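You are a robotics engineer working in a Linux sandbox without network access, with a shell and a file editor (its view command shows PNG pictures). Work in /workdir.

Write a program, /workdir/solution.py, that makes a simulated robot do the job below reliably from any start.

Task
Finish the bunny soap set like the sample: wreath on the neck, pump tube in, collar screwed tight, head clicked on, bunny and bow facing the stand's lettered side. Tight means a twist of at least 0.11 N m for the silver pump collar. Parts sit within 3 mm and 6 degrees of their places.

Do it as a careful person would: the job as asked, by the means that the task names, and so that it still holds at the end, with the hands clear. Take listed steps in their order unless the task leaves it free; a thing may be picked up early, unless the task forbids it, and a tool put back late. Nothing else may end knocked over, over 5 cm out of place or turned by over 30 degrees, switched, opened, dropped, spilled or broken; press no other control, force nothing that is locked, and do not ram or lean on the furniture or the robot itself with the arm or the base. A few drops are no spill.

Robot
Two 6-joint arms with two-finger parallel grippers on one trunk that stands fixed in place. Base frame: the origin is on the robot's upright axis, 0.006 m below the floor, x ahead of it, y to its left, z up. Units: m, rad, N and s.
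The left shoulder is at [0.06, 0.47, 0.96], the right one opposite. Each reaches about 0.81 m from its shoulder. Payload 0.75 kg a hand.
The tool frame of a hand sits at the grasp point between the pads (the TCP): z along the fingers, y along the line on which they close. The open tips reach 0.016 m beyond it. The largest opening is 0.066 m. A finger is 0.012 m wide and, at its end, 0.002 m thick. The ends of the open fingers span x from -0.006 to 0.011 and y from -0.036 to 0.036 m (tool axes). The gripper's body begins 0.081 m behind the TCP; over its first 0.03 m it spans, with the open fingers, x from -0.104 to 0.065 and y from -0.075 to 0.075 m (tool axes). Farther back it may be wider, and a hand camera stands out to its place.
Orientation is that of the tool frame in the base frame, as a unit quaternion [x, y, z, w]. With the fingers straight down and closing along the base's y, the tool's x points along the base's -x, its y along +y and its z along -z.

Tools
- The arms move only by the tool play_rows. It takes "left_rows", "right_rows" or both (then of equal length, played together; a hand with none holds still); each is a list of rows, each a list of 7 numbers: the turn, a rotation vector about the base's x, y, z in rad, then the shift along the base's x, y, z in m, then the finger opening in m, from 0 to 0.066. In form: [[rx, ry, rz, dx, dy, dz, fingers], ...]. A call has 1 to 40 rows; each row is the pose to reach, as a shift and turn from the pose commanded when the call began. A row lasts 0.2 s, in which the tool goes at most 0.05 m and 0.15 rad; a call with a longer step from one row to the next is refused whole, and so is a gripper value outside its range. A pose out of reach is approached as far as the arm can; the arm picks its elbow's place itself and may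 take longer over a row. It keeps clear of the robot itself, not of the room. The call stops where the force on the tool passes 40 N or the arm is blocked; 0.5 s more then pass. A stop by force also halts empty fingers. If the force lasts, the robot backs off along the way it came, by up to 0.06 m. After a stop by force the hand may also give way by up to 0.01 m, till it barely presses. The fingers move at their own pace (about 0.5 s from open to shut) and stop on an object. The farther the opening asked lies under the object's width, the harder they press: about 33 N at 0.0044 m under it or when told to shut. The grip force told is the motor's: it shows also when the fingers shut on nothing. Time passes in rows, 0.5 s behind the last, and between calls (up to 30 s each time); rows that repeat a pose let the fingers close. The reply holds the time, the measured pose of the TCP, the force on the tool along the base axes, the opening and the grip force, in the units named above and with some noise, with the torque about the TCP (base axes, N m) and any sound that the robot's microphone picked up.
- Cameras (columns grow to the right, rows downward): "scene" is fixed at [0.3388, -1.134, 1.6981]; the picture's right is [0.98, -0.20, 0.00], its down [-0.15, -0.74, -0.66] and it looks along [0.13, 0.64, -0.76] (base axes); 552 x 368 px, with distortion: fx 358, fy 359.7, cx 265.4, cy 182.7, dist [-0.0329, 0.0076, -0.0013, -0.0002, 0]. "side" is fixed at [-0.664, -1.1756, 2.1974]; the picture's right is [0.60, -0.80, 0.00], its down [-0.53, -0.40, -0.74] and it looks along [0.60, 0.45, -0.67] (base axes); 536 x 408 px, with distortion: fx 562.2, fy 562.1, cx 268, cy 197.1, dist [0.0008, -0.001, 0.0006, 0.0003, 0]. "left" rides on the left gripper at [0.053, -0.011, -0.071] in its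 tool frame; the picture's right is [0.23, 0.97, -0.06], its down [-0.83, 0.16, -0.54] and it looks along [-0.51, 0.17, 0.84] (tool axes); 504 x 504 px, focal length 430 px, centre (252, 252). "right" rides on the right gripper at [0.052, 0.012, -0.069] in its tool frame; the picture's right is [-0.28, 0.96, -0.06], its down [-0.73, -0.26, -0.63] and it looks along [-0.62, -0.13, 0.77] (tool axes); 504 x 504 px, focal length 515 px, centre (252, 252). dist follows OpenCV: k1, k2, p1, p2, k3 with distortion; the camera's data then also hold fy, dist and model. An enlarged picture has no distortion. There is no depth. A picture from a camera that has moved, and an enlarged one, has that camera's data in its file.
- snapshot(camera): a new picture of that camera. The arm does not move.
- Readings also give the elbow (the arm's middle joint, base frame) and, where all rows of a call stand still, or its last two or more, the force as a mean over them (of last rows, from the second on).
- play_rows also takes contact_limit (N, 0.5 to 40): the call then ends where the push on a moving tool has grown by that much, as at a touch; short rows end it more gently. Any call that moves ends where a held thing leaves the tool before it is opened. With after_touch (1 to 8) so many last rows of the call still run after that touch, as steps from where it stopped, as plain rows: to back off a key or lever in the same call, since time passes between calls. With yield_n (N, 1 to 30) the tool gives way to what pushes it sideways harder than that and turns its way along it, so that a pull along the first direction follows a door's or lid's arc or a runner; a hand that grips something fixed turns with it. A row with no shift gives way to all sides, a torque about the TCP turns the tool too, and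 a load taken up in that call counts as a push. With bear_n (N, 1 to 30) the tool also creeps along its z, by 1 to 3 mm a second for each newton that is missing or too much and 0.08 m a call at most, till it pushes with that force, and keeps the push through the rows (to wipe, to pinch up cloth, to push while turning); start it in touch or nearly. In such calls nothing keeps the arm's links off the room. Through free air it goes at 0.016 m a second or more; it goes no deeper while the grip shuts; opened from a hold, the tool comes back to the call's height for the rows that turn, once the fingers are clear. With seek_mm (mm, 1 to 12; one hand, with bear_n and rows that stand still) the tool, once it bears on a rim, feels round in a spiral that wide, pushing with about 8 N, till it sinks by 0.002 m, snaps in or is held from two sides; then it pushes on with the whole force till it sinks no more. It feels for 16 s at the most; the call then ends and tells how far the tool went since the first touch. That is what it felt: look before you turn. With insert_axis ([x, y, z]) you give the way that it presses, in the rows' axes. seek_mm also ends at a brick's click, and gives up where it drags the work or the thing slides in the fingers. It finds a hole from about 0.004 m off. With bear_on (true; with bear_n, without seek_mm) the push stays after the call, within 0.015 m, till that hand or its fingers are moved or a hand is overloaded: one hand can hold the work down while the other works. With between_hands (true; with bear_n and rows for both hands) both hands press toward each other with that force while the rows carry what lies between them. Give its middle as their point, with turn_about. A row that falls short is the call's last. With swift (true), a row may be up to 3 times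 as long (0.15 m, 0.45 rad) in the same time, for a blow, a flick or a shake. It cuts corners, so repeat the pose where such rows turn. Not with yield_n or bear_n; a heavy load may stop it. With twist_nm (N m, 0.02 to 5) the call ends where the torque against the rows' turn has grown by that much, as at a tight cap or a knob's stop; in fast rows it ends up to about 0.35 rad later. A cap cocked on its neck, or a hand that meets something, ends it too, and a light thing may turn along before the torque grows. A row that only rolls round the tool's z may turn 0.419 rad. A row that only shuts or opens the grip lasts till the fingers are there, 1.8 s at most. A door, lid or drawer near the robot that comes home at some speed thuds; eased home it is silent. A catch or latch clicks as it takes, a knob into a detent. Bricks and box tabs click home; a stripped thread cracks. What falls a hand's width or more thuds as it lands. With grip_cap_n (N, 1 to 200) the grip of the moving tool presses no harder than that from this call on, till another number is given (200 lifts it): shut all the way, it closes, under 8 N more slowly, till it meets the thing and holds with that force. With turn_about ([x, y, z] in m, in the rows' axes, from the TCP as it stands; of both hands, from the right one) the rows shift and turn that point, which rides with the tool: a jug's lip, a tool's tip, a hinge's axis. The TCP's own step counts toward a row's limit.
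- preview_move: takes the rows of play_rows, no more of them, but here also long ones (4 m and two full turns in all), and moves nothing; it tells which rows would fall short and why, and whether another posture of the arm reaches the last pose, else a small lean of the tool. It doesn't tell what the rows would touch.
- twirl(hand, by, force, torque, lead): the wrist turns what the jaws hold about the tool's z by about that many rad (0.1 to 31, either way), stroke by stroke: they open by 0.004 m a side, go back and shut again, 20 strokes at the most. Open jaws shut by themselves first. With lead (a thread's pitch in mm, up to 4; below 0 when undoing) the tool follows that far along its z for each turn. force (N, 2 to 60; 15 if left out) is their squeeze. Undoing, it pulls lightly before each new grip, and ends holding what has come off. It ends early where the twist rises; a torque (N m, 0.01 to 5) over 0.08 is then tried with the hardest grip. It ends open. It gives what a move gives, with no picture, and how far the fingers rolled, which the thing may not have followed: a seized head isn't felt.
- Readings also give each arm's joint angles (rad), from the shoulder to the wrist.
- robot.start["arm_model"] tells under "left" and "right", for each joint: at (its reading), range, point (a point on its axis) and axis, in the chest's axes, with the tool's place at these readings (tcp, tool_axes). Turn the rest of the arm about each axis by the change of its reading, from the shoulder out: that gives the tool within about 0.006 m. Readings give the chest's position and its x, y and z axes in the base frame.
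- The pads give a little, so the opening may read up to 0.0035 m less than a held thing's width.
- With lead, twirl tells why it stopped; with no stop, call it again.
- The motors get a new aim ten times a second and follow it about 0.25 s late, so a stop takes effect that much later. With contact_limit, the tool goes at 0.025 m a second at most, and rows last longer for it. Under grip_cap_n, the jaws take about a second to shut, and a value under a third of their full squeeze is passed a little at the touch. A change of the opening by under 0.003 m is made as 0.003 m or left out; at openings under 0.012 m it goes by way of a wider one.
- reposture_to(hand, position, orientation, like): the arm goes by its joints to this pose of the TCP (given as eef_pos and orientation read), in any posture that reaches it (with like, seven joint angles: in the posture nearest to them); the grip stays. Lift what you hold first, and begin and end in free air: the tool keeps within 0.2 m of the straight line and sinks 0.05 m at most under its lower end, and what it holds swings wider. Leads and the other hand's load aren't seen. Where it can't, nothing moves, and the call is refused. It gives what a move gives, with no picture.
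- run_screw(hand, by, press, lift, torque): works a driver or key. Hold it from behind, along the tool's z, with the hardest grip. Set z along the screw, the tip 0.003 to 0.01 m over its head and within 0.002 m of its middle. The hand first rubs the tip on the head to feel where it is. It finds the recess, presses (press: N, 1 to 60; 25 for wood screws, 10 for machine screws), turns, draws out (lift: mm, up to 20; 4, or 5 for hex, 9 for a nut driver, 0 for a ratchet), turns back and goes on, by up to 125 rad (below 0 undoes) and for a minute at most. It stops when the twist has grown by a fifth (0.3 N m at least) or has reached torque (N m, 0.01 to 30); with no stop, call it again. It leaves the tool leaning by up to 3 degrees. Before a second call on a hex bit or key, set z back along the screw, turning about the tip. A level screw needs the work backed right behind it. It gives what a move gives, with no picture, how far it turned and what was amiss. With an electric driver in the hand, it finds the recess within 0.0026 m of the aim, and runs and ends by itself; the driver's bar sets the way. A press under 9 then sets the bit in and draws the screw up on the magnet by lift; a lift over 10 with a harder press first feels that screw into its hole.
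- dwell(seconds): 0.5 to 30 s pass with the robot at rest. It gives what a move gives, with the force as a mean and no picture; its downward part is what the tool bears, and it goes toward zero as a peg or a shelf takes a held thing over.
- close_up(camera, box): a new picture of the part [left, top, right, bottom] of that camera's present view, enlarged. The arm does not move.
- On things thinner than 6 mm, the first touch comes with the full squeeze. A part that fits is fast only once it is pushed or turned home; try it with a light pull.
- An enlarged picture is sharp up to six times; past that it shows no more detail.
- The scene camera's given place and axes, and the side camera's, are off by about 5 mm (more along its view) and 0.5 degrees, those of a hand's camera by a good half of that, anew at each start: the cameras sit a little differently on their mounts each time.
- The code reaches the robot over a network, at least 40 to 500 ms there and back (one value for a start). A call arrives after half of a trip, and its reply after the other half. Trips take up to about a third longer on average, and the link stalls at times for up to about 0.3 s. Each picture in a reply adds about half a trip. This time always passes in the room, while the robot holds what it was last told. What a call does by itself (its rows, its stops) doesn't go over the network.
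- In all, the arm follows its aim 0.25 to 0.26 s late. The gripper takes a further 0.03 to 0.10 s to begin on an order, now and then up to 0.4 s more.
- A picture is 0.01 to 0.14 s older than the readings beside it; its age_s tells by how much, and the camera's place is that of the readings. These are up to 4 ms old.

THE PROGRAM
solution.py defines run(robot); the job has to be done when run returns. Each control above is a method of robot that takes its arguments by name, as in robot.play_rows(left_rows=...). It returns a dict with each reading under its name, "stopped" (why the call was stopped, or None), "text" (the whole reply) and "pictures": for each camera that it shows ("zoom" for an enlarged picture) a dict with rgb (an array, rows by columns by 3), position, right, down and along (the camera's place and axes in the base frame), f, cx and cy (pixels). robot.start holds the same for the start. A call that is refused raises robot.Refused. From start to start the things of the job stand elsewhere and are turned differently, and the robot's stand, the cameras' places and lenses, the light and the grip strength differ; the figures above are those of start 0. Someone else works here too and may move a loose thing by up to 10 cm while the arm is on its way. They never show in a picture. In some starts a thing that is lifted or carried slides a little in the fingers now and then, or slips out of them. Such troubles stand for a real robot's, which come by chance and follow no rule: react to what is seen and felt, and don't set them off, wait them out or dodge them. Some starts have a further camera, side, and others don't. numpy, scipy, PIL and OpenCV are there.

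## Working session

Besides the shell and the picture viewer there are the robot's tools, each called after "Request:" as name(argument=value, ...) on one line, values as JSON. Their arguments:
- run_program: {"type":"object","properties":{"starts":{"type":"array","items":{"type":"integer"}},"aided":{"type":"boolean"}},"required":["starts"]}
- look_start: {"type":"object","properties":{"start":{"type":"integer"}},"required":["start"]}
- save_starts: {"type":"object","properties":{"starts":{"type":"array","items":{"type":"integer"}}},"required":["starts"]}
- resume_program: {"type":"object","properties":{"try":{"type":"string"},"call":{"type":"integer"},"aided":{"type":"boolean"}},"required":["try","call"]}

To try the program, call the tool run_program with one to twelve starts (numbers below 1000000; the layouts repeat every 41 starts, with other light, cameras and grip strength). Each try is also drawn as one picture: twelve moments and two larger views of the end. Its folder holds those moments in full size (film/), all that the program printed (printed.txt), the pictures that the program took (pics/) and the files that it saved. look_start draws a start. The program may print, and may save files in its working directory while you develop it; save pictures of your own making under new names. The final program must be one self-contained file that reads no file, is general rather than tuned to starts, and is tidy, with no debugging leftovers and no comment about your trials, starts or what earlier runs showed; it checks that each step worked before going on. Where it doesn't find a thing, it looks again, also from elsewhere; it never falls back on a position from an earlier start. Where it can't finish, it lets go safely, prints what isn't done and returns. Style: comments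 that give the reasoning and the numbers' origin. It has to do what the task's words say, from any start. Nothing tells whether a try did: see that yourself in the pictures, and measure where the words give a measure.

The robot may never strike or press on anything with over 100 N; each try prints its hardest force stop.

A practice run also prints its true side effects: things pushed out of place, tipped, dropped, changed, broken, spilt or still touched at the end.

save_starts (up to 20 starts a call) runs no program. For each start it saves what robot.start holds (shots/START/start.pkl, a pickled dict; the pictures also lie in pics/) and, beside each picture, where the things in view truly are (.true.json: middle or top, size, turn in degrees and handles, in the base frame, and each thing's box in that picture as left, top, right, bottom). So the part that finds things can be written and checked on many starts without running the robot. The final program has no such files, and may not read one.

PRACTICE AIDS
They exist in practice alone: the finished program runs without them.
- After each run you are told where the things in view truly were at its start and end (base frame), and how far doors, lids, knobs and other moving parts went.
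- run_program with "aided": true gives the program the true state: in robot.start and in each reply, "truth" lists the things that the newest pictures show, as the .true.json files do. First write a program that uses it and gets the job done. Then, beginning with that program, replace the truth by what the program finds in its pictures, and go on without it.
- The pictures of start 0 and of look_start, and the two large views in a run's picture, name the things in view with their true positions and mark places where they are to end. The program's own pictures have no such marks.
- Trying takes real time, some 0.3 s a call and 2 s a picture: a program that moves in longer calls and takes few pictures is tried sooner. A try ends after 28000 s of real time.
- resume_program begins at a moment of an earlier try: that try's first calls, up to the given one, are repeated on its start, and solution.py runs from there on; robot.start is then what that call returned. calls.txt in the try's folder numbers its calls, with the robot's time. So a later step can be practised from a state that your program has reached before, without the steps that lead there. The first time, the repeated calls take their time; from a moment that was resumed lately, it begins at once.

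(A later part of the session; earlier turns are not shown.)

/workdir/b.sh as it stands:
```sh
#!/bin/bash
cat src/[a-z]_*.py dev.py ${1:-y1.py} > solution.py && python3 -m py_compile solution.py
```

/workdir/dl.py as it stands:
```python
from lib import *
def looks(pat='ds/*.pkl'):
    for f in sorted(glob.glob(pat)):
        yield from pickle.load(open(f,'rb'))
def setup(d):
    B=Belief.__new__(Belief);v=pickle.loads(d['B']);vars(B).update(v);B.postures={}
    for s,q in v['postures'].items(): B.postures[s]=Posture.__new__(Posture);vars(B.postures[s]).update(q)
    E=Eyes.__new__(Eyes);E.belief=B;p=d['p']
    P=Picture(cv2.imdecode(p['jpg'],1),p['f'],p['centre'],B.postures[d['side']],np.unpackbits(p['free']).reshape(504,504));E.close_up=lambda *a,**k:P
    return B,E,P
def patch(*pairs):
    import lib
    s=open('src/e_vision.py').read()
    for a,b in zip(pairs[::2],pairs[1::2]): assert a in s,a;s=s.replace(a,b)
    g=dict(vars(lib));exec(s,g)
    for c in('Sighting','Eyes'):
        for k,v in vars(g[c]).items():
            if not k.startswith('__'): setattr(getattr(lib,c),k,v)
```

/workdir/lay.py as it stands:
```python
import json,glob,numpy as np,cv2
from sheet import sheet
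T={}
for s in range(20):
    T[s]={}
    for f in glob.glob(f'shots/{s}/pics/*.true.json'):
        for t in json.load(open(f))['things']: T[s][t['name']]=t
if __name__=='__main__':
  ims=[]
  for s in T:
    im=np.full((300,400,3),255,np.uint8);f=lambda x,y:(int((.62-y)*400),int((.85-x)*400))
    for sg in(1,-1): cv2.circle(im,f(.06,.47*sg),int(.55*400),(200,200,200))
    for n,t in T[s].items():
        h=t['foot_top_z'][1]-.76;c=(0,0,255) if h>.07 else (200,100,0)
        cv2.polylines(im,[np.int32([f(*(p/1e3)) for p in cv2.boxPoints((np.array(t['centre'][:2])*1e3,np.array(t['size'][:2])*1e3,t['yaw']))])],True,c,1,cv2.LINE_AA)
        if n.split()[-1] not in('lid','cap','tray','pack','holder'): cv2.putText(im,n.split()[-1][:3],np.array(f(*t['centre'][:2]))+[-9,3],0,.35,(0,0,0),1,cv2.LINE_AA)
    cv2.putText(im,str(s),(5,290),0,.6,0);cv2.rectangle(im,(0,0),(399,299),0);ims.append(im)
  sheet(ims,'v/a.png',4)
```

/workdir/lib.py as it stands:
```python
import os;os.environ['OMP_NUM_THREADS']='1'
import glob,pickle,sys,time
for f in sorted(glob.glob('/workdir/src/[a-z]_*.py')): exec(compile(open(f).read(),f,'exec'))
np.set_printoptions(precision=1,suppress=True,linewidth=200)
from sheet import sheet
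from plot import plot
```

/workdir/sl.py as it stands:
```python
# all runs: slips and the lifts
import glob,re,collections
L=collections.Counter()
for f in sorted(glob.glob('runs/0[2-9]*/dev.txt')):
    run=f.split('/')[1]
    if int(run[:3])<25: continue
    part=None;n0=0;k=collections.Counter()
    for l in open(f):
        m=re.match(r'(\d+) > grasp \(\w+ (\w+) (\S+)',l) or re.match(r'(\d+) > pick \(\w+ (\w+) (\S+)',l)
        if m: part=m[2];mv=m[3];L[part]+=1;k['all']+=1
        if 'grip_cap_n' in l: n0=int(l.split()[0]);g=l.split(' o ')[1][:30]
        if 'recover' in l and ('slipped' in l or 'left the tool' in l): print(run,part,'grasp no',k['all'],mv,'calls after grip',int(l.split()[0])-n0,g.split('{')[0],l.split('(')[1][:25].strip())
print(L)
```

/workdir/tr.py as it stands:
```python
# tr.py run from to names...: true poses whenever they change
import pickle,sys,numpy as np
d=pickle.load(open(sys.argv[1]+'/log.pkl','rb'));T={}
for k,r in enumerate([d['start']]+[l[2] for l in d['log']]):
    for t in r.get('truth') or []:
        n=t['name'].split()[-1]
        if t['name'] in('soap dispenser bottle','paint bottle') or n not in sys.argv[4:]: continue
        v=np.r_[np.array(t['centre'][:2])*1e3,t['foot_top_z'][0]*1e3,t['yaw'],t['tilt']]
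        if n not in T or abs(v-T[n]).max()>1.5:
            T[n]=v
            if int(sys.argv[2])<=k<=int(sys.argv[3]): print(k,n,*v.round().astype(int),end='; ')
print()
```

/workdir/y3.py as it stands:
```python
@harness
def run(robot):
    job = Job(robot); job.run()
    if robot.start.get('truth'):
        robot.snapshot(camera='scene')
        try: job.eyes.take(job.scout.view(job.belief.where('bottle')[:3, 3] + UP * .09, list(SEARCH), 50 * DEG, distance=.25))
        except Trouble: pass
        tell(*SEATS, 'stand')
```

Request:
run_program(starts=[20,21,22,23,24,25,26])

```text
start 20: the program ran to its end; ended at 1056 s after 622 calls; force stops 0; side effects: none; picture: runs/041_start20/film.png
truly, at the start (base frame, m): marble soap stand middle [0.413, 0.051, 0.76], turned -88.0 degrees; small bunny bottle middle [0.444, 0.289, 0.817], turned -83.0 degrees; paper rose wreath middle [0.289, 0.098, 0.757], turned -66.0 degrees; white pump tube middle [0.432, 0.208, 0.836], turned -18.0 degrees; purple satin bow middle [0.259, -0.097, 0.758], turned 93.0 degrees; oval guest soap middle [0.278, -0.163, 0.762], turned 3.0 degrees; silver pump collar middle [0.32, 0.191, 0.76], turned -20.0 degrees; silver pump head middle [0.344, 0.014, 0.76], turned -91.0 degrees; sample soap set middle [0.4, -0.133, 0.856], turned -96.0 degrees; tall pump holder middle [0.432, 0.208, 0.813], turned -95.0 degrees; scalloped paper plate middle [0.607, 0.182, 0.799], turned -71.0 degrees; glitter jar lid middle [0.464, 0.514, 0.864], turned -54.0 degrees; sealed sequin box middle [0.521, 0.383, 0.767], turned -57.0 degrees; flat paintbrush middle [0.588, -0.16, 0.755], turned -73.0 degrees; wrapped napkin pack middle [0.64, 0.191, 0.8], turned -71.0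 degrees; black plastic tray middle [0.521, 0.383, 0.757], turned -57.0 degrees
truly, at the end (base frame, m): marble soap stand middle [0.413, 0.051, 0.76], turned -88.0 degrees; small bunny bottle middle [0.412, 0.086, 0.826], turned -88.0 degrees; paper rose wreath middle [0.413, 0.086, 0.874], turned -158.0 degrees; white pump tube middle [0.412, 0.086, 0.851], turned -157.0 degrees; purple satin bow middle [0.409, 0.086, 0.903], turned -91.0 degrees; oval guest soap middle [0.414, 0.016, 0.771], turned -89.0 degrees; silver pump collar middle [0.412, 0.086, 0.888], turned 179.0 degrees; silver pump head middle [0.412, 0.071, 0.927], turned -89.0 degrees; glitter jar lid middle [0.464, 0.514, 0.864], turned -54.0 degrees; tall pump holder middle [0.432, 0.208, 0.813], turned -95.0 degrees; glitter jar middle [0.464, 0.514, 0.809], turned -54.0 degrees; paint bottle cap middle [0.602, 0.519, 0.985], turned -22.0 degrees; paint bottle middle [0.602, 0.519, 0.94], turned -22.0 degrees; sealed sequin box middle [0.521, 0.383, 0.767], turned -57.0 degrees; black plastic tray middle [0.521, 0.383, 0.757], turned -57.0 degrees; sample soap set middle [0.4, -0.133, 0.856], turned -96.0 degrees
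The soap set is finished.

start 21: the program ran to its end; ended at 532 s after 325 calls; force stops 0; side effects: set bow is still touched; picture: runs/041_start21/film.png
truly, at the start (base frame, m): marble soap stand middle [0.503, 0.038, 0.763], turned -98.0 degrees; small bunny bottle middle [0.51, 0.181, 0.816], turned -98.0 degrees; paper rose wreath middle [0.385, -0.021, 0.761], turned 17.0 degrees; white pump tube middle [0.452, 0.283, 0.834], turned 73.0 degrees; purple satin bow middle [0.378, 0.097, 0.762], turned 69.0 degrees; oval guest soap middle [0.37, -0.231, 0.765], turned -24.0 degrees; silver pump collar middle [0.356, 0.035, 0.763], turned 163.0 degrees; silver pump head middle [0.378, -0.148, 0.764], turned 38.0 degrees; sample soap set middle [0.474, -0.181, 0.852], turned -98.0 degrees; tall pump holder middle [0.452, 0.283, 0.813], turned -108.0 degrees; sealed sequin box middle [0.558, 0.369, 0.77], turned -67.0 degrees; black plastic tray middle [0.558, 0.369, 0.761], turned -67.0 degrees
truly, at the end (base frame, m): marble soap stand middle [0.503, 0.038, 0.763], turned -98.0 degrees; small bunny bottle middle [0.438, 0.127, 0.816], turned -157.0 degrees; paper rose wreath middle [0.439, 0.127, 0.861], turned 48.0 degrees; white pump tube middle [0.439, 0.127, 0.839], turned -58.0 degrees; purple satin bow middle [0.441, 0.133, 0.922], turned -159.0 degrees; oval guest soap middle [0.37, -0.231, 0.765], turned -24.0 degrees; silver pump collar middle [0.438, 0.127, 0.874], turned -62.0 degrees; silver pump head middle [0.378, -0.148, 0.764], turned 38.0 degrees; tall pump holder middle [0.452, 0.283, 0.813], turned -108.0 degrees; scalloped paper plate middle [0.687, 0.14, 0.803], turned -72.0 degrees; wrapped napkin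 pack middle [0.716, 0.148, 0.802], turned -71.0 degrees; sealed sequin box middle [0.558, 0.369, 0.77], turned -67.0 degrees; black plastic tray middle [0.558, 0.369, 0.761], turned -67.0 degrees; sample soap set middle [0.474, -0.181, 0.852], turned -98.0 degrees; gel pen cap middle [0.749, 0.097, 0.761], turned 87.0 degrees; printed paper napkin middle [0.812, 0.274, 0.808], its own corners [[0.7, 0.24, 0.803], [0.848, 0.166, 0.796], [0.923, 0.308, 0.808], [0.777, 0.385, 0.809]], 100% lying open
truly, parts that move: white craft case lid turns from 0 (shut) to 105 (open) degrees: -0 at the start, -0 to -0 on the way, -0 at the end
bow on: the left arm fell short
left hand clear: no free way for the left arm
bow on: the left arm can't get there
left hand clear: no free way for the left arm
bow on: the left arm can't get there
left hand clear: no free way for the left arm
bow on: the left arm can't get there
left hand clear: no free way for the left arm
bow on: the left arm can't get there
left hand clear: no free way for the left arm
bow set down: no free way for the left arm
bow set down: no free way for the left arm
bow set down: no free way for the left arm
bow set down: no free way for the left arm
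bow set down: no free way for the left arm
bow set down: no free way for the left arm
bow set down: no free way for the left arm
bow set down: no free way for the left arm
bow set down: no free way for the left arm
bow set down: no free way for the left arm
bow set down: no free way for the left arm
bow set down: no free way for the left arm
bow set down: no free way for the left arm
bow set down: no free way for the left arm
bow set down: no free way for the left arm
bow set down: no free way for the left arm
bow set down: no free way for the left arm
bow set down: no free way for the left arm
bow set down: no free way for the left arm
bow set down: no free way for the left arm
bow set down: no free way for the left arm
bow set down: no free way for the left arm
bow set down: no free way for the left arm
bow set down: no free way for the left arm
bow set down: no free way for the left arm
bow set down: no free way for the left arm
left hand clear: no free way for the left arm
Not done: bow on, head on, head clicked, soap on the stand, bottle on the stand, all parts in their places

start 22: the program ran to its end; ended at 781 s after 537 calls; force stops 0; side effects: none; picture: runs/041_start22/film.png
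truly, at the start (base frame, m): marble soap stand middle [0.459, 0.02, 0.772], turned -90.0 degrees; small bunny bottle middle [0.378, 0.305, 0.823], turned 109.0 degrees; paper rose wreath middle [0.367, 0.145, 0.77], turned -89.0 degrees; white pump tube middle [0.481, 0.184, 0.84], turned 145.0 degrees; purple satin bow middle [0.389, 0.059, 0.771], turned -1.0 degrees; oval guest soap middle [0.307, 0.043, 0.774], turned 84.0 degrees; silver pump collar middle [0.316, -0.132, 0.772], turned -175.0 degrees; silver pump head middle [0.338, -0.032, 0.773], turned -7.0 degrees; sample soap set middle [0.429, -0.139, 0.858], turned -109.0 degrees; tall pump holder middle [0.481, 0.184, 0.82], turned -143.0 degrees; sealed sequin box middle [0.538, 0.314, 0.78], turned -127.0 degrees; black plastic tray middle [0.538, 0.314, 0.77], turned -127.0 degrees; scalloped paper plate middle [0.632, 0.147, 0.812], turned -66.0 degrees; paint bottle cap middle [0.584, 0.456, 0.998], turned -18.0 degrees; paint bottle middle [0.584, 0.456, 0.954], turned -18.0 degrees; wrapped napkin pack middle [0.659, 0.158, 0.81], turned -65.0 degrees
truly, at the end (base frame, m): marble soap stand middle [0.459, 0.02, 0.772], turned -90.0 degrees; small bunny bottle middle [0.459, 0.05, 0.832], turned -90.0 degrees; paper rose wreath middle [0.458, 0.05, 0.875], turned 101.0 degrees; white pump tube middle [0.459, 0.05, 0.854], turned -53.0 degrees; purple satin bow middle [0.456, 0.05, 0.901], turned -92.0 degrees; oval guest soap middle [0.459, -0.011, 0.782], turned 91.0 degrees; silver pump collar middle [0.459, 0.05, 0.887], turned -77.0 degrees; silver pump head middle [0.458, 0.036, 0.922], turned -92.0 degrees; paint bottle cap middle [0.584, 0.456, 0.998], turned -18.0 degrees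; paint bottle middle [0.584, 0.456, 0.954], turned -18.0 degrees; paint bottle cap middle [0.638, 0.454, 0.998], turned 19.0 degrees; paint bottle cap middle [0.584, 0.456, 0.863], turned -27.0 degrees; tall pump holder middle [0.481, 0.184, 0.82], turned -143.0 degrees; sealed sequin box middle [0.538, 0.314, 0.78], turned -127.0 degrees; sample soap set middle [0.429, -0.139, 0.858], turned -109.0 degrees; black plastic tray middle [0.538, 0.314, 0.77], turned -127.0 degrees
collar on: the collar is not to be seen where it should be
The soap set is finished.

start 23: the program ran to its end; ended at 987 s after 553 calls; force stops 0; side effects: none; picture: runs/041_start23/film.png
truly, at the start (base frame, m): marble soap stand middle [0.445, 0.037, 0.769], turned -108.0 degrees; small bunny bottle middle [0.326, 0.285, 0.822], turned 6.0 degrees; paper rose wreath middle [0.399, 0.154, 0.766], turned 55.0 degrees; white pump tube middle [0.479, 0.191, 0.84], turned 79.0 degrees; purple satin bow middle [0.334, 0.021, 0.767], turned 97.0 degrees; oval guest soap middle [0.343, -0.154, 0.771], turned -80.0 degrees; silver pump collar middle [0.335, 0.079, 0.769], turned -73.0 degrees; silver pump head middle [0.518, -0.115, 0.77], turned 170.0 degrees; tall pump holder middle [0.479, 0.191, 0.819], turned -101.0 degrees; glitter jar lid middle [0.442, 0.464, 0.87], turned -85.0 degrees; sealed sequin box middle [0.498, 0.322, 0.776], turned -77.0 degrees; sample soap set middle [0.43, -0.217, 0.858], turned -93.0 degrees; black plastic tray middle [0.498, 0.322, 0.767], turned -77.0 degrees; glitter jar middle [0.442, 0.464, 0.818], turned -85.0 degrees; scalloped paper plate middle [0.628, 0.157, 0.811], turned -66.0 degrees; paint bottle cap middle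 [0.619, 0.464, 0.995], turned -13.0 degrees
truly, at the end (base frame, m): marble soap stand middle [0.445, 0.037, 0.769], turned -108.0 degrees; small bunny bottle middle [0.455, 0.068, 0.83], turned -108.0 degrees; paper rose wreath middle [0.455, 0.068, 0.875], turned -28.0 degrees; white pump tube middle [0.455, 0.068, 0.854], turned -3.0 degrees; purple satin bow middle [0.452, 0.068, 0.902], turned -108.0 degrees; oval guest soap middle [0.436, 0.006, 0.779], turned 73.0 degrees; silver pump collar middle [0.455, 0.068, 0.888], turned 126.0 degrees; silver pump head middle [0.45, 0.054, 0.924], turned -108.0 degrees; glitter jar lid middle [0.442, 0.464, 0.87], turned -85.0 degrees; glitter jar middle [0.442, 0.464, 0.818], turned -85.0 degrees; sample soap set middle [0.43, -0.217, 0.858], turned -93.0 degrees; paint bottle cap middle [0.619, 0.464, 0.995], turned -13.0 degrees; sealed sequin box middle [0.498, 0.322, 0.776], turned -77.0 degrees; paint bottle middle [0.619, 0.464, 0.95], turned -13.0 degrees; tall pump holder middle [0.479, 0.191, 0.819], turned -101.0 degrees; black plastic tray middle [0.498, 0.322, 0.767], turned -77.0 degrees
The soap set is finished.

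start 24: the program ran to its end; ended at 992 s after 556 calls; force stops 0; side effects: none; picture: runs/041_start24/film.png
truly, at the start (base frame, m): marble soap stand middle [0.465, -0.021, 0.759], turned -107.0 degrees; small bunny bottle middle [0.446, 0.261, 0.815], turned 175.0 degrees; paper rose wreath middle [0.38, 0.111, 0.756], turned -105.0 degrees; white pump tube middle [0.462, 0.113, 0.834], turned 36.0 degrees; purple satin bow middle [0.351, -0.049, 0.757], turned 57.0 degrees; oval guest soap middle [0.371, -0.174, 0.761], turned -72.0 degrees; silver pump collar middle [0.373, 0.022, 0.759], turned 46.0 degrees; silver pump head middle [0.304, -0.292, 0.76], turned -138.0 degrees; sample soap set middle [0.452, -0.222, 0.853], turned -92.0 degrees; tall pump holder middle [0.462, 0.113, 0.812], turned -98.0 degrees; flat paintbrush middle [0.61, -0.292, 0.754], turned -37.0 degrees
truly, at the end (base frame, m): marble soap stand middle [0.465, -0.021, 0.759], turned -107.0 degrees; small bunny bottle middle [0.474, 0.012, 0.824], turned -109.0 degrees; paper rose wreath middle [0.473, 0.013, 0.872], turned -72.0 degrees; white pump tube middle [0.474, 0.013, 0.849], turned 69.0 degrees; purple satin bow middle [0.47, 0.014, 0.9], turned -109.0 degrees; oval guest soap middle [0.455, -0.054, 0.77], turned -107.0 degrees; silver pump collar middle [0.474, 0.012, 0.886], turned 107.0 degrees; silver pump head middle [0.469, -0.001, 0.925], turned -107.0 degrees; glitter jar lid middle [0.546, 0.501, 0.866], turned -52.0 degrees; sample soap set middle [0.452, -0.222, 0.853], turned -92.0 degrees; glitter jar middle [0.546, 0.501, 0.81], turned -52.0 degrees; sealed sequin box middle [0.559, 0.324, 0.766], turned -58.0 degrees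; tall pump holder middle [0.462, 0.113, 0.812], turned -98.0 degrees; black plastic tray middle [0.559, 0.324, 0.756], turned -58.0 degrees; paint bottle cap middle [0.711, 0.411, 0.984], turned -16.0 degrees; paint bottle middle [0.711, 0.411, 0.939], turned -16.0 degrees
The soap set is finished.

start 25: the program ran to its end; ended at 865 s after 590 calls; force stops 0; side effects: none; picture: runs/041_start25/film.png
truly, at the start (base frame, m): marble soap stand middle [0.417, 0.071, 0.759], turned -96.0 degrees; small bunny bottle middle [0.412, 0.226, 0.816], turned 27.0 degrees; paper rose wreath middle [0.309, 0.199, 0.756], turned -81.0 degrees; white pump tube middle [0.344, 0.309, 0.835], turned 158.0 degrees; purple satin bow middle [0.323, -0.186, 0.757], turned 24.0 degrees; oval guest soap middle [0.328, -0.065, 0.761], turned -3.0 degrees; silver pump collar middle [0.297, 0.08, 0.759], turned 153.0 degrees; silver pump head middle [0.282, -0.108, 0.76], turned -95.0 degrees; tall pump holder middle [0.344, 0.309, 0.813], turned -89.0 degrees; sample soap set middle [0.411, -0.175, 0.855], turned -87.0 degrees; scalloped paper plate middle [0.58, 0.203, 0.796], turned -61.0 degrees; wrapped napkin pack middle [0.609, 0.217, 0.797], turned -61.0 degrees; sealed sequin box middle [0.447, 0.408, 0.767], turned -75.0 degrees; black plastic tray middle [0.447, 0.408, 0.757], turned -75.0 degrees; paint bottle cap middle [0.507, 0.505, 0.984], turned -13.0 degrees; paint bottle middle [0.507, 0.505, 0.94], turned -13.0 degrees
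truly, at the end (base frame, m): marble soap stand middle [0.417, 0.071, 0.759], turned -96.0 degrees; small bunny bottle middle [0.421, 0.105, 0.825], turned -97.0 degrees; paper rose wreath middle [0.421, 0.106, 0.874], turned 39.0 degrees; white pump tube middle [0.421, 0.106, 0.851], turned 33.0 degrees; purple satin bow middle [0.418, 0.107, 0.903], turned -97.0 degrees; oval guest soap middle [0.413, 0.036, 0.77], turned 84.0 degrees; silver pump collar middle [0.421, 0.105, 0.888], turned 17.0 degrees; silver pump head middle [0.419, 0.091, 0.927], turned -96.0 degrees; paint bottle cap middle [0.507, 0.505, 0.984], turned -13.0 degrees; tall pump holder middle [0.344, 0.309, 0.813], turned -89.0 degrees; paint bottle middle [0.507, 0.505, 0.94], turned -13.0 degrees; glitter jar lid middle [0.382, 0.579, 0.875], turned -141.0 degrees; paint bottle cap middle [0.562, 0.508, 0.984], turned 24.0 degrees; paint bottle middle [0.562, 0.508, 0.94], turned 24.0 degrees; paint bottle cap middle [0.507, 0.505, 0.849], turned -22.0 degrees; sealed sequin box middle [0.447, 0.408, 0.767], turned -75.0 degrees
truly, parts that move: white craft case lid turns from 0 (shut) to 105 (open) degrees: -0 at the start, -0 to -0 on the way, -0 at the end
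The soap set is finished.

start 26: the program ran to its end; ended at 468 s after 288 calls; force stops 0; side effects: none; picture: runs/041_start26/film.png
truly, at the start (base frame, m): marble soap stand middle [0.37, 0.16, 0.762], turned -68.0 degrees; small bunny bottle middle [0.271, 0.152, 0.816], turned -172.0 degrees; paper rose wreath middle [0.22, 0.227, 0.76], turned -92.0 degrees; white pump tube middle [0.233, 0.364, 0.834], turned -172.0 degrees; purple satin bow middle [0.284, 0.084, 0.761], turned -161.0 degrees; oval guest soap middle [0.268, -0.168, 0.764], turned 3.0 degrees; silver pump collar middle [0.225, 0.067, 0.762], turned -69.0 degrees; silver pump head middle [0.228, -0.076, 0.763], turned 77.0 degrees; paint bottle cap middle [0.464, 0.551, 0.988], turned -5.0 degrees; paint bottle middle [0.464, 0.551, 0.943], turned -5.0 degrees; paint bottle cap middle [0.518, 0.562, 0.988], turned 32.0 degrees; paint bottle middle [0.518, 0.562, 0.943], turned 32.0 degrees; sample soap set middle [0.333, -0.046, 0.853], turned -86.0 degrees; paint bottle cap middle [0.464, 0.551, 0.853], turned -14.0 degrees; paint bottle cap middle [0.502, 0.559, 0.853], turned 123.0 degrees; glitter jar lid middle [0.314, 0.619, 0.867], turned -95.0 degrees
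truly, at the end (base frame, m): marble soap stand middle [0.37, 0.16, 0.762], turned -68.0 degrees; small bunny bottle middle [0.329, 0.255, 0.816], turned 26.0 degrees; paper rose wreath middle [0.328, 0.255, 0.862], turned 91.0 degrees; white pump tube middle [0.328, 0.255, 0.84], turned 8.0 degrees; purple satin bow middle [0.284, 0.084, 0.761], turned -161.0 degrees; oval guest soap middle [0.268, -0.168, 0.764], turned 3.0 degrees; silver pump collar middle [0.329, 0.255, 0.88], turned 20.0 degrees; silver pump head middle [0.228, -0.076, 0.763], turned 77.0 degrees; paint bottle cap middle [0.464, 0.551, 0.988], turned -5.0 degrees; paint bottle middle [0.464, 0.551, 0.943], turned -5.0 degrees; tall pump holder middle [0.233, 0.364, 0.813], turned -123.0 degrees; paint bottle cap middle [0.518, 0.562, 0.988], turned 32.0 degrees; sealed sequin box middle [0.378, 0.444, 0.771], turned -107.0 degrees; paint bottle middle [0.518, 0.562, 0.943], turned 32.0 degrees; paint bottle cap middle [0.464, 0.551, 0.853], turned -14.0 degrees; black plastic tray middle [0.378, 0.444, 0.761], turned -107.0 degrees
truly, parts that move: white craft case lid turns from 0 (shut) to 105 (open) degrees: -0 at the start, -0 to -0 on the way, -0 at the end
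collar screwed tight: no free way for the right arm
collar screwed tight: no free way for the right arm
collar screwed tight: no free way for the right arm
collar screwed tight: no free way for the right arm
collar screwed tight: no free way for the right arm
Not done: collar screwed tight, bow on, head on, head clicked, soap on the stand, bottle on the stand, all parts in their places
```

```bash
cd /workdir; ls runs/041_start21 runs/041_start21/film | head -30 | tr '\n' ' '; tail -n 14 runs/041_start21/calls.txt | cut -c1-330; echo; tail -n 3 runs/041_start26/calls.txt | cut -c1-200
```

```text
runs/041_start21: calls.txt film film.png pics printed.txt solution.py  runs/041_start21/film: 00_0s.png 01_22s.png 02_44s.png 03_93s.png 04_116s.png 05_150s.png 06_179s.png 07_223s.png 08_276s.png 09_349s.png 10_437s.png 11_532s.png 312 518.1 s play_rows
313 518.5 s close_up
314 519.3 s close_up
315 521.7 s play_rows
316 522.0 s close_up
317 522.9 s close_up
318 524.5 s play_rows
319 525.5 s play_rows
320 526.5 s play_rows
321 527.5 s play_rows
322 528.5 s play_rows
323 529.5 s play_rows
324 530.7 s play_rows
325 531.7 s play_rows

286 466.4 s play_rows
287 467.5 s play_rows
288 468.3 s play_rows
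```

View /workdir/runs/041_start21/film.png

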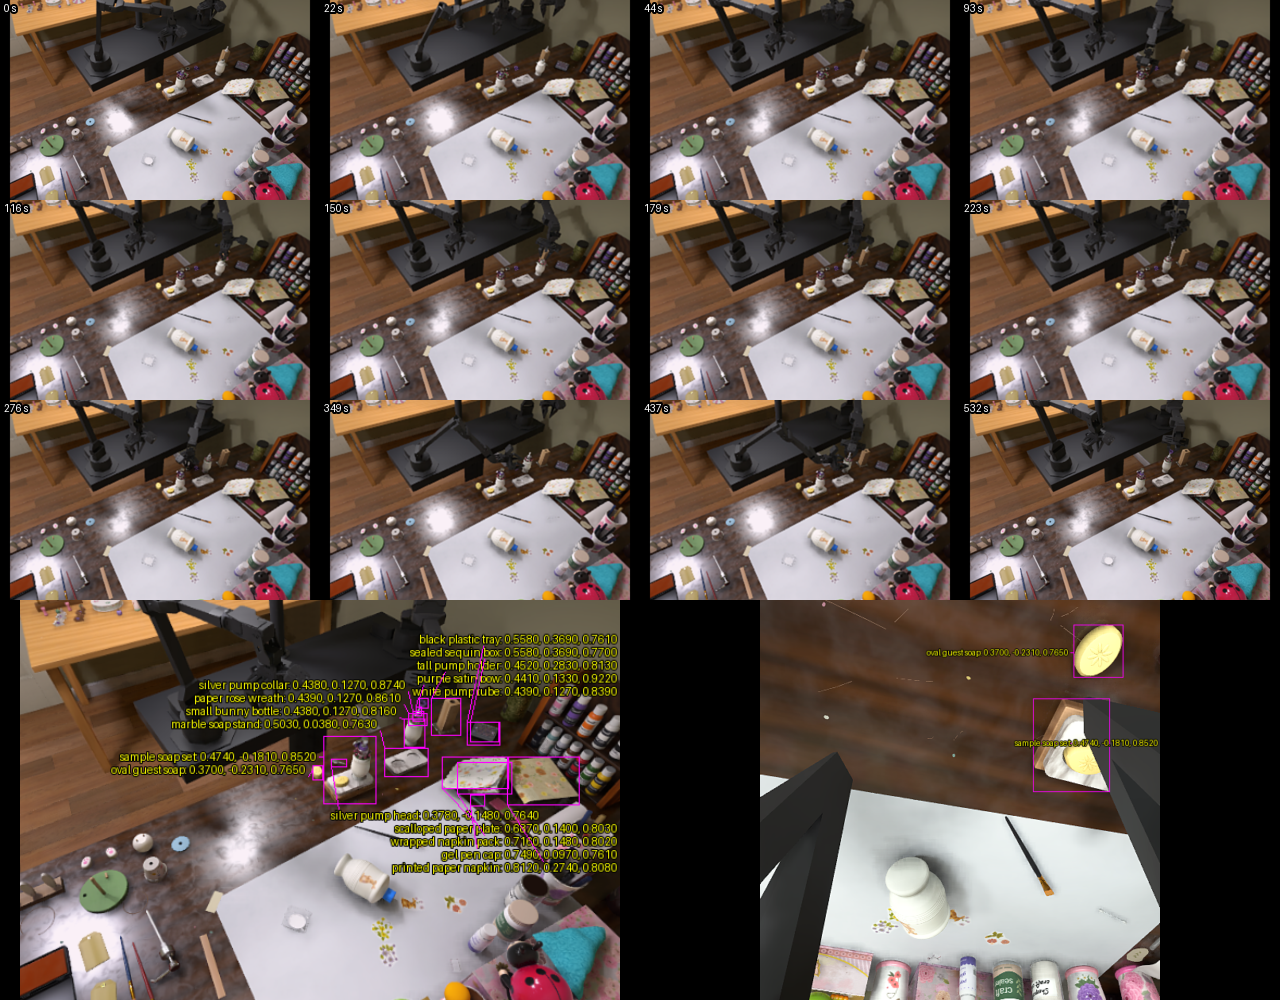

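```bash
cd /workdir && ./b.sh y3.py && cat mock2.py && ls shots | tr '\n' ' '
```

```text
"""ideal kinematics, no vision: planning test. usage: mock2.py layouts..."""
from lib import *
import traceback,json
from lay import T as TR
exec(compile(open('dev.py').read(),'dev.py','exec'))
checkpoint=lambda *a:None
class Mock:
    class Refused(Exception): pass
    def __init__(s,st):
        s.start=pickle.load(open(f'/workdir/shots/{st}/start.pkl','rb'));s.start['truth']=list(TR[st].values());s.n=0;s.bent={h:1 for h in SIGN}
        s.T={h:Posture(s.start,h).read for h in SIGN};s.o={h:.066 for h in SIGN}
    def reply(s):
        r=dict(stopped=None,text='',heard='snap');s.n+=1
        for h,T in s.T.items():
            q=inverse(h,T,s.bent[h]);assert q is not None
            r.update({h+'_eef_pos':T[:3,3].tolist(),h+'_orientation':Rotation.from_matrix(T[:3,:3]).as_quat(),h+'_opening':s.o[h],h+'_gripper_force':0,h+'_contact_force':[0,0,0],h+'_wrist_torque':[0,0,0],h+'_joint angles':np.insert(q,2,0)})
        return r
    def play_rows(s,**k):
        for h in SIGN:
            if h+'_rows' in k:
                assert 0<len(k[h+'_rows'])<=40;json.dumps(k);w=np.array(k[h+'_rows'][-1]);s.T[h]=stepped(s.T[h],w[:6])
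                if w[6]: s.o[h]=w[6]
                elif k.get('grip_cap_n') in (6,20): s.o[h]-=.008 if s.o[h]<.066 else .006
        return s.reply()
    def reposture_to(s,hand,like,**k): q=np.delete(like,2);s.T[hand]=forward(hand,q);s.bent[hand]=np.sign(q[4]);return s.reply()
Eyes.look=lambda s,side,*n,**k:dict.fromkeys(n,.8);Eyes.take=Eyes.close_up=Eyes.measure=Eyes.measure_fingers=lambda *a,**k:1;Eyes.bunny=lambda *a:0.
_st=Job.stroke
def st(s,arm): _st(s,arm);B=s.belief;B.put('collar','bottle',lambda:B.up(114.9));return True
Job.stroke=st
_er=Job.error;Job.error=lambda s,n,fast=False:(0,0) if n=='head' else _er(s,n,fast)
def rec(s,t): raise t
Job.recover=rec;Arm.PLAY=Arm.PLAY*0
for lay in map(int,sys.argv[1:]):
    out=[]
    def say(*a):
        if a[0]=='>' and a[1]=='place': out.append(a[2].split()[1]+':'+DEV['mv']+('' if a[2].split()[2] in('bottle','stand') else '->T'))
        if a[1:2]==('choose',): m=a[4].split()[0][1:].split('/');DEV['mv']=m[0][0]+m[2][1:]+m[4]
        if a[1:2]==('bench',): out.append('B')
    m=Mock(lay%20);job=Job(m);B=job.belief;t=TR[lay%20]['marble soap stand'];B.x[0]=t['size'][0]/.14;B.x[1]=t['foot_top_z'][0];t0=time.time()
    if lay>=20:
        rng=np.random.default_rng(lay);d=rng.uniform(-.03,.03,2);m.start['truth']=[dict(t,centre=np.array(t['centre'][:2])+d,yaw=t['yaw']+(rng.uniform(0,360) if short(t) in('bottle','bow') else 180*rng.integers(2)*(short(t)!='sample'))) for t in m.start['truth']]
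    try:
        aided_survey(job)
        for title,step in job.steps(): job.attempt(title,step)
        for a in job.arms.values(): a.park()
    except Trouble as e: out.append('FAIL '+str(e)+' '+'>'.join(f.name for f in traceback.extract_tb(e.__traceback__)[4:] if f.name not in('w','<lambda>','attempt')))
    print(lay,m.n,f'{time.time()-t0:.0f}s',*out,flush=True)
0 1 10 11 12 13 14 15 16 17 18 19 2 3 4 5 6 7 8 9 
```

Request:
run_program(starts=[21,26], aided=true)

```text
start 21: the program ran to its end; ended at 741 s after 457 calls; force stops 0; side effects: none; picture: runs/042_start21/film.png
truly, at the start (base frame, m): marble soap stand middle [0.503, 0.038, 0.763], turned -98.0 degrees; small bunny bottle middle [0.51, 0.181, 0.816], turned -98.0 degrees; paper rose wreath middle [0.385, -0.021, 0.761], turned 17.0 degrees; white pump tube middle [0.452, 0.283, 0.834], turned 73.0 degrees; purple satin bow middle [0.378, 0.097, 0.762], turned 69.0 degrees; oval guest soap middle [0.37, -0.231, 0.765], turned -24.0 degrees; silver pump collar middle [0.356, 0.035, 0.763], turned 163.0 degrees; silver pump head middle [0.378, -0.148, 0.764], turned 38.0 degrees; sample soap set middle [0.474, -0.181, 0.852], turned -98.0 degrees; tall pump holder middle [0.452, 0.283, 0.813], turned -108.0 degrees; sealed sequin box middle [0.558, 0.369, 0.77], turned -67.0 degrees; black plastic tray middle [0.558, 0.369, 0.761], turned -67.0 degrees
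truly, at the end (base frame, m): marble soap stand middle [0.503, 0.038, 0.763], turned -98.0 degrees; small bunny bottle middle [0.613, 0.235, 0.782], turned -64.0 degrees; paper rose wreath middle [0.654, 0.254, 0.783], turned 115.0 degrees; white pump tube middle [0.452, 0.283, 0.834], turned 73.0 degrees; purple satin bow middle [0.378, 0.097, 0.762], turned 69.0 degrees; oval guest soap middle [0.37, -0.231, 0.765], turned -24.0 degrees; silver pump collar middle [0.356, 0.035, 0.763], turned 163.0 degrees; silver pump head middle [0.378, -0.148, 0.764], turned 38.0 degrees; tall pump holder middle [0.452, 0.283, 0.813], turned -108.0 degrees; sealed sequin box middle [0.558, 0.369, 0.77], turned -67.0 degrees; black plastic tray middle [0.558, 0.369, 0.761], turned -67.0 degrees; scalloped paper plate middle [0.687, 0.14, 0.803], turned -72.0 degrees; sample soap set middle [0.474, -0.181, 0.852], turned -98.0 degrees; glitter jar lid middle [0.553, 0.538, 0.879], turned -73.0 degrees; wrapped napkin pack middle [0.716, 0.148, 0.802], turned -71.0 degrees; glitter jar middle [0.553, 0.538, 0.819], turned -73.0 degrees
truly, parts that move: white craft case lid turns from 0 (shut) to 105 (open) degrees: -0 at the start, -0 to -0 on the way, -0 at the end
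bottle within both hands' reach: stopped in row 2 (left hand): the held thing left the tool; the commanded pose is now the measured one
bottle within both hands' reach: not found: bottle
bottle within both hands' reach: not found: bottle
bottle within both hands' reach: not found: bottle
bottle within both hands' reach: not found: bottle
Not done: bottle within both hands' reach, pump tube in, collar on, collar screwed tight, bow on, head on, head clicked, soap on the stand, bottle on the stand, all parts in their places

start 26: the program ran to its end; ended at 921 s after 596 calls; force stops 0; side effects: none; picture: runs/042_start26/film.png
truly, at the start (base frame, m): marble soap stand middle [0.37, 0.16, 0.762], turned -68.0 degrees; small bunny bottle middle [0.271, 0.152, 0.816], turned -172.0 degrees; paper rose wreath middle [0.22, 0.227, 0.76], turned -92.0 degrees; white pump tube middle [0.233, 0.364, 0.834], turned -172.0 degrees; purple satin bow middle [0.284, 0.084, 0.761], turned -161.0 degrees; oval guest soap middle [0.268, -0.168, 0.764], turned 3.0 degrees; silver pump collar middle [0.225, 0.067, 0.762], turned -69.0 degrees; silver pump head middle [0.228, -0.076, 0.763], turned 77.0 degrees; paint bottle cap middle [0.464, 0.551, 0.988], turned -5.0 degrees; paint bottle middle [0.464, 0.551, 0.943], turned -5.0 degrees; paint bottle cap middle [0.518, 0.562, 0.988], turned 32.0 degrees; paint bottle middle [0.518, 0.562, 0.943], turned 32.0 degrees; sample soap set middle [0.333, -0.046, 0.853], turned -86.0 degrees; paint bottle cap middle [0.464, 0.551, 0.853], turned -14.0 degrees; paint bottle cap middle [0.502, 0.559, 0.853], turned 123.0 degrees; glitter jar lid middle [0.314, 0.619, 0.867], turned -95.0 degrees
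truly, at the end (base frame, m): marble soap stand middle [0.37, 0.16, 0.762], turned -68.0 degrees; small bunny bottle middle [0.359, 0.19, 0.825], turned -67.0 degrees; paper rose wreath middle [0.359, 0.19, 0.871], turned -7.0 degrees; white pump tube middle [0.359, 0.19, 0.849], turned 82.0 degrees; purple satin bow middle [0.356, 0.19, 0.898], turned -69.0 degrees; oval guest soap middle [0.384, 0.129, 0.773], turned 112.0 degrees; silver pump collar middle [0.359, 0.19, 0.884], turned 132.0 degrees; silver pump head middle [0.364, 0.177, 0.922], turned -68.0 degrees; tall pump holder middle [0.233, 0.364, 0.813], turned -123.0 degrees; sealed sequin box middle [0.378, 0.444, 0.771], turned -107.0 degrees; black plastic tray middle [0.378, 0.444, 0.761], turned -107.0 degrees; scalloped paper plate middle [0.509, 0.255, 0.803], turned -60.0 degrees; wrapped napkin pack middle [0.538, 0.27, 0.803], turned -60.0 degrees; paint bottle cap middle [0.464, 0.551, 0.988], turned -5.0 degrees; paint bottle middle [0.464, 0.551, 0.943], turned -5.0 degrees; paint bottle cap middle [0.464, 0.551, 0.853], turned -14.0 degrees
truly, parts that move: white craft case lid turns from 0 (shut) to 105 (open) degrees: -0 at the start, -0 to -0 on the way, -0 at the end
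bow on: no camera gets a view
The soap set is finished.
```

```bash
cd /workdir; f=runs/042_start21/dev.txt; n=$(grep -n "recover (stopped" $f | head -1| cut -d: -f1); sed -n $((n-32)),$((n+5))p $f | cut -c1-140; python3 tr.py runs/042_start21 60 130 bottle wreath; python3 sl.py
```

```text
95 . l [506.4 181.6 914.8] F 8 -5 1 T -0.04 o 30.6 0  
96 fit bottle 0.67 chi 1 0.3d 0.4mm
96 fit wreath 0.57 chi 0 0.1d 0.2mm
96 fit bottle 0.67 chi 0 0.9d 1.1mm
96 fit wreath 0.55 chi 0 0.1d 0.4mm
97 . l [506.  184.2 900.4] F 8 -6 0 T -0.03 o 30.6 0  
98 . l [506.3 184.8 900.5] F -6 3 -2 T 0.05 o 30.6 0  
99 fit bottle 0.61 chi 1 0.2d 0.3mm
99 fit wreath 0.51 chi 0 0.1d 0.2mm
99 fit bottle 0.61 chi 1 0.5d 0.7mm
99 fit wreath 0.51 chi 0 0.2d 0.4mm
100 . l [508.5 183.4 900.6] F 0 -1 0 T 0.01 o 30.6 0  
101 . l [507.3 182.4 900.5] F -5 4 -2 T 0.04 o 30.6 0  
101 trim 2.5 2 0.6 q3 1.13
102 . l [509.7 182.8 899.6] F -2 2 0 T 0.01 o 30.6 0  
102 step 2.4 6.2
103 . l [507.7 182.7 892.9] F 2 -1 2 T -0.02 o 30.6 0  
103 step 0.2 0.3
104 . l [507.6 182.6 887.1] F 1 -1 3 T -0.02 o 30.6 0  
104 step 0.1 1.2
105 . l [508.  182.6 884. ] F 0 0 2 T 0.0 o 30.6 0  
105 step 0.3 -0.4
105 < sink ([509.4 191.3 887.1]) = -0.0004037
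106 . l [508.6 183.8 882.8] F -4 3 2 T -0.03 o 24.1 9 {'grip_cap_n': 6} 
107 . l [508.5 183.1 882.7] F 6 -3 9 T -0.03 o 23.8 32 {'grip_cap_n': 30} 
108 . l [508.  183.3 902.3] F 1 0 -5 T 0.02 o 23.8 32  
109 fit wreath 0.53 chi 0 0.6d 0.5mm
109 fit bottle 0.58 chi 2 0.6d 1.1mm
109 fit wreath 0.53 chi 0 1.0d 0.9mm
109 fit bottle 0.58 chi 3 0.6d 1.3mm
109 > place (left bottle [440. 130.] 20)
110 ! l [509.3 182.4 913.4] F 2 0 1 T -0.02 o 0.0 26  {'stopped': 'stopped in row 2 (left hand): the held thing left the tool; the commanded
110 > recover (stopped in row 2 (left hand): the held thing left the tool; the commanded pose is now the measured one)
111 . l [509.5 182.5 912.6] F 5 -2 2 T 0.0 o 10.1 0  
112 . l [ 510.9  183.6 1036. ] F -11 7 -5 T 0.0 o 10.1 0  
113 . l [ 498.2  191.1 1041.3] F 14 -8 5 T 0.0 o 10.1 0  
114 . l [ 328.2  352.3 1050.3] F 5 -3 2 T 0.0 o 10.1 0  
115 . l [ 329.8  354.3 1046.6] F 3 -1 2 T -0.01 o 10.1 0  
64 wreath 385 -21 787 18 0; 66 wreath 386 -21 903 18 0; 67 wreath 511 183 905 134 2; 68 wreath 511 183 894 135 1; 71 wreath 509 182 877 134 1; 74 wreath 511 181 878 134 0; 76 wreath 510 183 878 135 1; 77 wreath 511 182 876 135 0; 79 wreath 508 182 875 135 1; 80 wreath 510 180 868 134 0; 81 wreath 509 180 866 135 1; 82 wreath 512 181 866 135 1; 83 wreath 510 182 858 135 1; 84 wreath 510 182 855 135 0; 108 bottle 509 181 774 -98 1; 108 wreath 510 182 874 136 1; 110 bottle 613 235 742 -64 91; 110 wreath 654 254 748 115 89; 
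028_start52 bottle grasp no 2 left/h285/p0/t105/c0.0) calls after grip 1 23.1 31  stopped in row 5
029_start53 bottle grasp no 9 left/h195/p-12/t0/c1.9) calls after grip 1 20.0 31  stopped in row 5
032_start88 bottle grasp no 9 left/h195/p-12/t0/c1.2) calls after grip 4 21.3 31  stopped in row 36
035_start126 bow grasp no 5 right/h180/p-24/t0/c17.3) calls after grip 6 26.7 7  stopped in row 5
036_start130 soap grasp no 9 left/h180/p-36/t0/c5.6) calls after grip 6 35.3 4  stopped in row 2
036_start135 bottle grasp no 3 left/h270/p0/t165/c0.0) calls after grip 2 23.3 30  the bottle has slipped)
036_start135 bottle grasp no 4 left/h240/p0/t195/c0.0) calls after grip 4 22.9 32  stopped in row 4
040_start175 bottle grasp no 2 left/h345/p0/t345/c0.0) calls after grip 1 23.2 31  stopped in row 4
040_start175 bottle grasp no 10 left/h195/p24/t90/c0.6) calls after grip 4 20.0 31  stopped in row 5
042_start21 bottle grasp no 2 left/h105/p0/t300/c0.0) calls after grip 3 23.8 32  stopped in row 2
Counter({'bottle': 160, 'bow': 142, 'head': 128, 'wreath': 101, 'soap': 94, 'collar': 93, 'tube': 86})
```

```bash
cd /workdir && head -c 1500 sl2.py; echo ----; head -c 1500 sl3.py; echo ----; head -c 1200 t24.py; ls runs/037* runs/038* | head -30 | tr '\n' ' '; tail -n 45 runs/038*/solution.py | head -60
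```

```text
# jumps of a held part against the read tool pose
import glob,re,pickle,numpy as np,sys
from scipy.spatial.transform import Rotation as R
w=lambda a:(a+180)%360-180
NM=dict(bottle='small bunny bottle',wreath='paper rose wreath',tube='white pump tube',bow='purple satin bow',soap='oval guest soap',collar='silver pump collar',head='silver pump head')
for f in sorted(glob.glob('runs/0[23]*/log.pkl')):
    run=f.split('/')[1]
    if int(run[:3])<27 or run[:3]=='031': continue
    log=pickle.load(open(f,'rb'))['log'];spans=[];cur=None
    for l in open(f[:-7]+'dev.txt'):
        m=re.match(r'(\d+) > (?:grasp|pick) \((\w+) (\w+)',l)
        if m: cur=[m[2],m[3],None,None]
        if cur and 'grip_cap_n' in l: cur[2]=int(l.split()[0])
        if cur and cur[2] and (' trim ' in l or 'recover' in l or '> release' in l): cur[3]=int(l.split()[0]);spans.append(cur);cur=None
    out=[]
    for h,part,a,b in spans:
        prev=None
        for n in range(a,b+1):
            r=log[n-1][2];t=next((t for t in r.get('truth') or [] if t['name']==NM[part]),None)
            if t is None or h+'_eef_pos' not in r: continue
            M=R.from_quat(r[h+'_orientation']).as_matrix();c=np.array(t['centre']);
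            if len(c)<3: c=np.r_[c,np.mean(t['foot_top_z'])]
            v=np.r_[M.T@(c-r[h+'_eef_pos'])*1e3,w(t['yaw']-np.degrees(np.arctan2(M[1,1],M[0,1]))),t['tilt'],r[h+'_opening']*1e3]
            if prev is not None:
                d=v-prev;d[3]=w(d[3])
                if abs(d[2])>3.5 or ----
# innovations of the load's fit at the first look after the travel
import glob,re
for f in sorted(glob.glob('runs/03[3-9]*/dev.txt')):
    run=f.split('/')[1];part=None;out=[];n=None;fits=[]
    for l in open(f):
        m=re.match(r'(\d+) > place \(\w+ (\w+) (\S+)',l)
        if m: part=m[2];n=None;fits=[];name='head' if part=='bottle' and clicked else part
        if 'CHECKPOINT wreath' in l: clicked=False
        if 'CHECKPOINT soap' in l: clicked=True
        m=part and re.match(r'(\d+) fit (\w+) (\S+) chi (\d+) (\S+)d (\S+)mm',l)
        if m and m[2]==name and n in(None,m[1]): n=m[1];fits.append(tuple(map(float,m.groups()[2:])))
        elif fits and l.split()[0]!=n:
            b=max(fits)
            if b[2]>3 or b[3]>1.5: out.append(f'{n}{part}:{fits[0][0]}>{b[0]},{b[2]}d,{b[3]}mm')
            part=None;fits=[]
    print(run[:3],run[9:],*out,end=' | ' if not out else '\n')
----
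# calm vs jolt readings against truth for looks by `by`
from dl import *
by=sys.argv[1].split(',');part=int(sys.argv[2]);out=[]
def err(B,T,n):
    y=wrap(yaw_of(B.between('stand',n))-(T[n]['yaw']-T['stand']['yaw'])*DEG,np.pi if n=='soap' else 2*np.pi)/DEG*(n in('bow','head','soap'))
    return y,tilt_of(B.where(n))/DEG-T[n]['tilt']
for k,d in enumerate(d for d in looks() if d['by'] in by):
    if k%2!=part: continue
    B,E,P=setup(d);calm=B.save();R=[];n=d['jolts'][0][0][0];n='head' if n=='bottle' and 'head' in d['names'] else n;e0=err(B,d['truth'],n)
    for jolt in [[],d['jolts'][0]]:
        B.restore(calm)
        for l in jolt: B.loosen(*l)
        seen={m:s for m in d['names'] if (s:=E.measure(P,m))}
        R.append((sum((s-E.FAINT)*E.share(P,m,whole=False) for m,s in seen.items())/np.sqrt(len(d['names'])),seen.get(n,0),*err(B,d['truth'],n),B.where(n)))
    a=apart(R[0][-1],R[1][-1]);out.append((d['run'],d['n'],n,e0,R[0][:4],R[1][:4],norm(a[:3])/DEG,norm(a[3:])*1e3))
pickle.dump(out,open(f'ds/r{part}.p','wb'))
runs/037_start135: calls.txt film film.png pics printed.txt solution.py  runs/038_start135: calls.txt film film.png pics printed.txt solution.py import numpy as np
def run(robot):
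    def go(d, n, o=0., **k):
        r = robot.play_rows(left_rows=[[0, 0, 0, *(np.array(d) * 1e-3 * (i + 1) / n).tolist(), o] for i in range(n)], **k)
        t = next((t for t in r.get('truth') or [] if t['name'] == 'small bunny bottle'), None)
        e = np.array(r['left_eef_pos']) * 1e3
        print(f"{r['time']:.0f}s", t and f"{e[2] - t['foot_top_z'][0] * 1e3:.0f} up{t['foot_top_z'][0] * 1e3 - 764:.0f} t{t['tilt']}", f"o{r['left_opening'] * 1e3:.1f}", (r['stopped'] or '')[:50], end='; ')
        return r
    robot.snapshot(camera='left')
    for k in range(16):
        r = go([0, 0, 10 * (k < 7)], 10)
        if r['left_opening'] < .015: return
    for k in range(14):
        r = go([-70 * (-1) ** k, 0, 0], 20 if k < 4 else 4)
        if r['left_opening'] < .015: break
```

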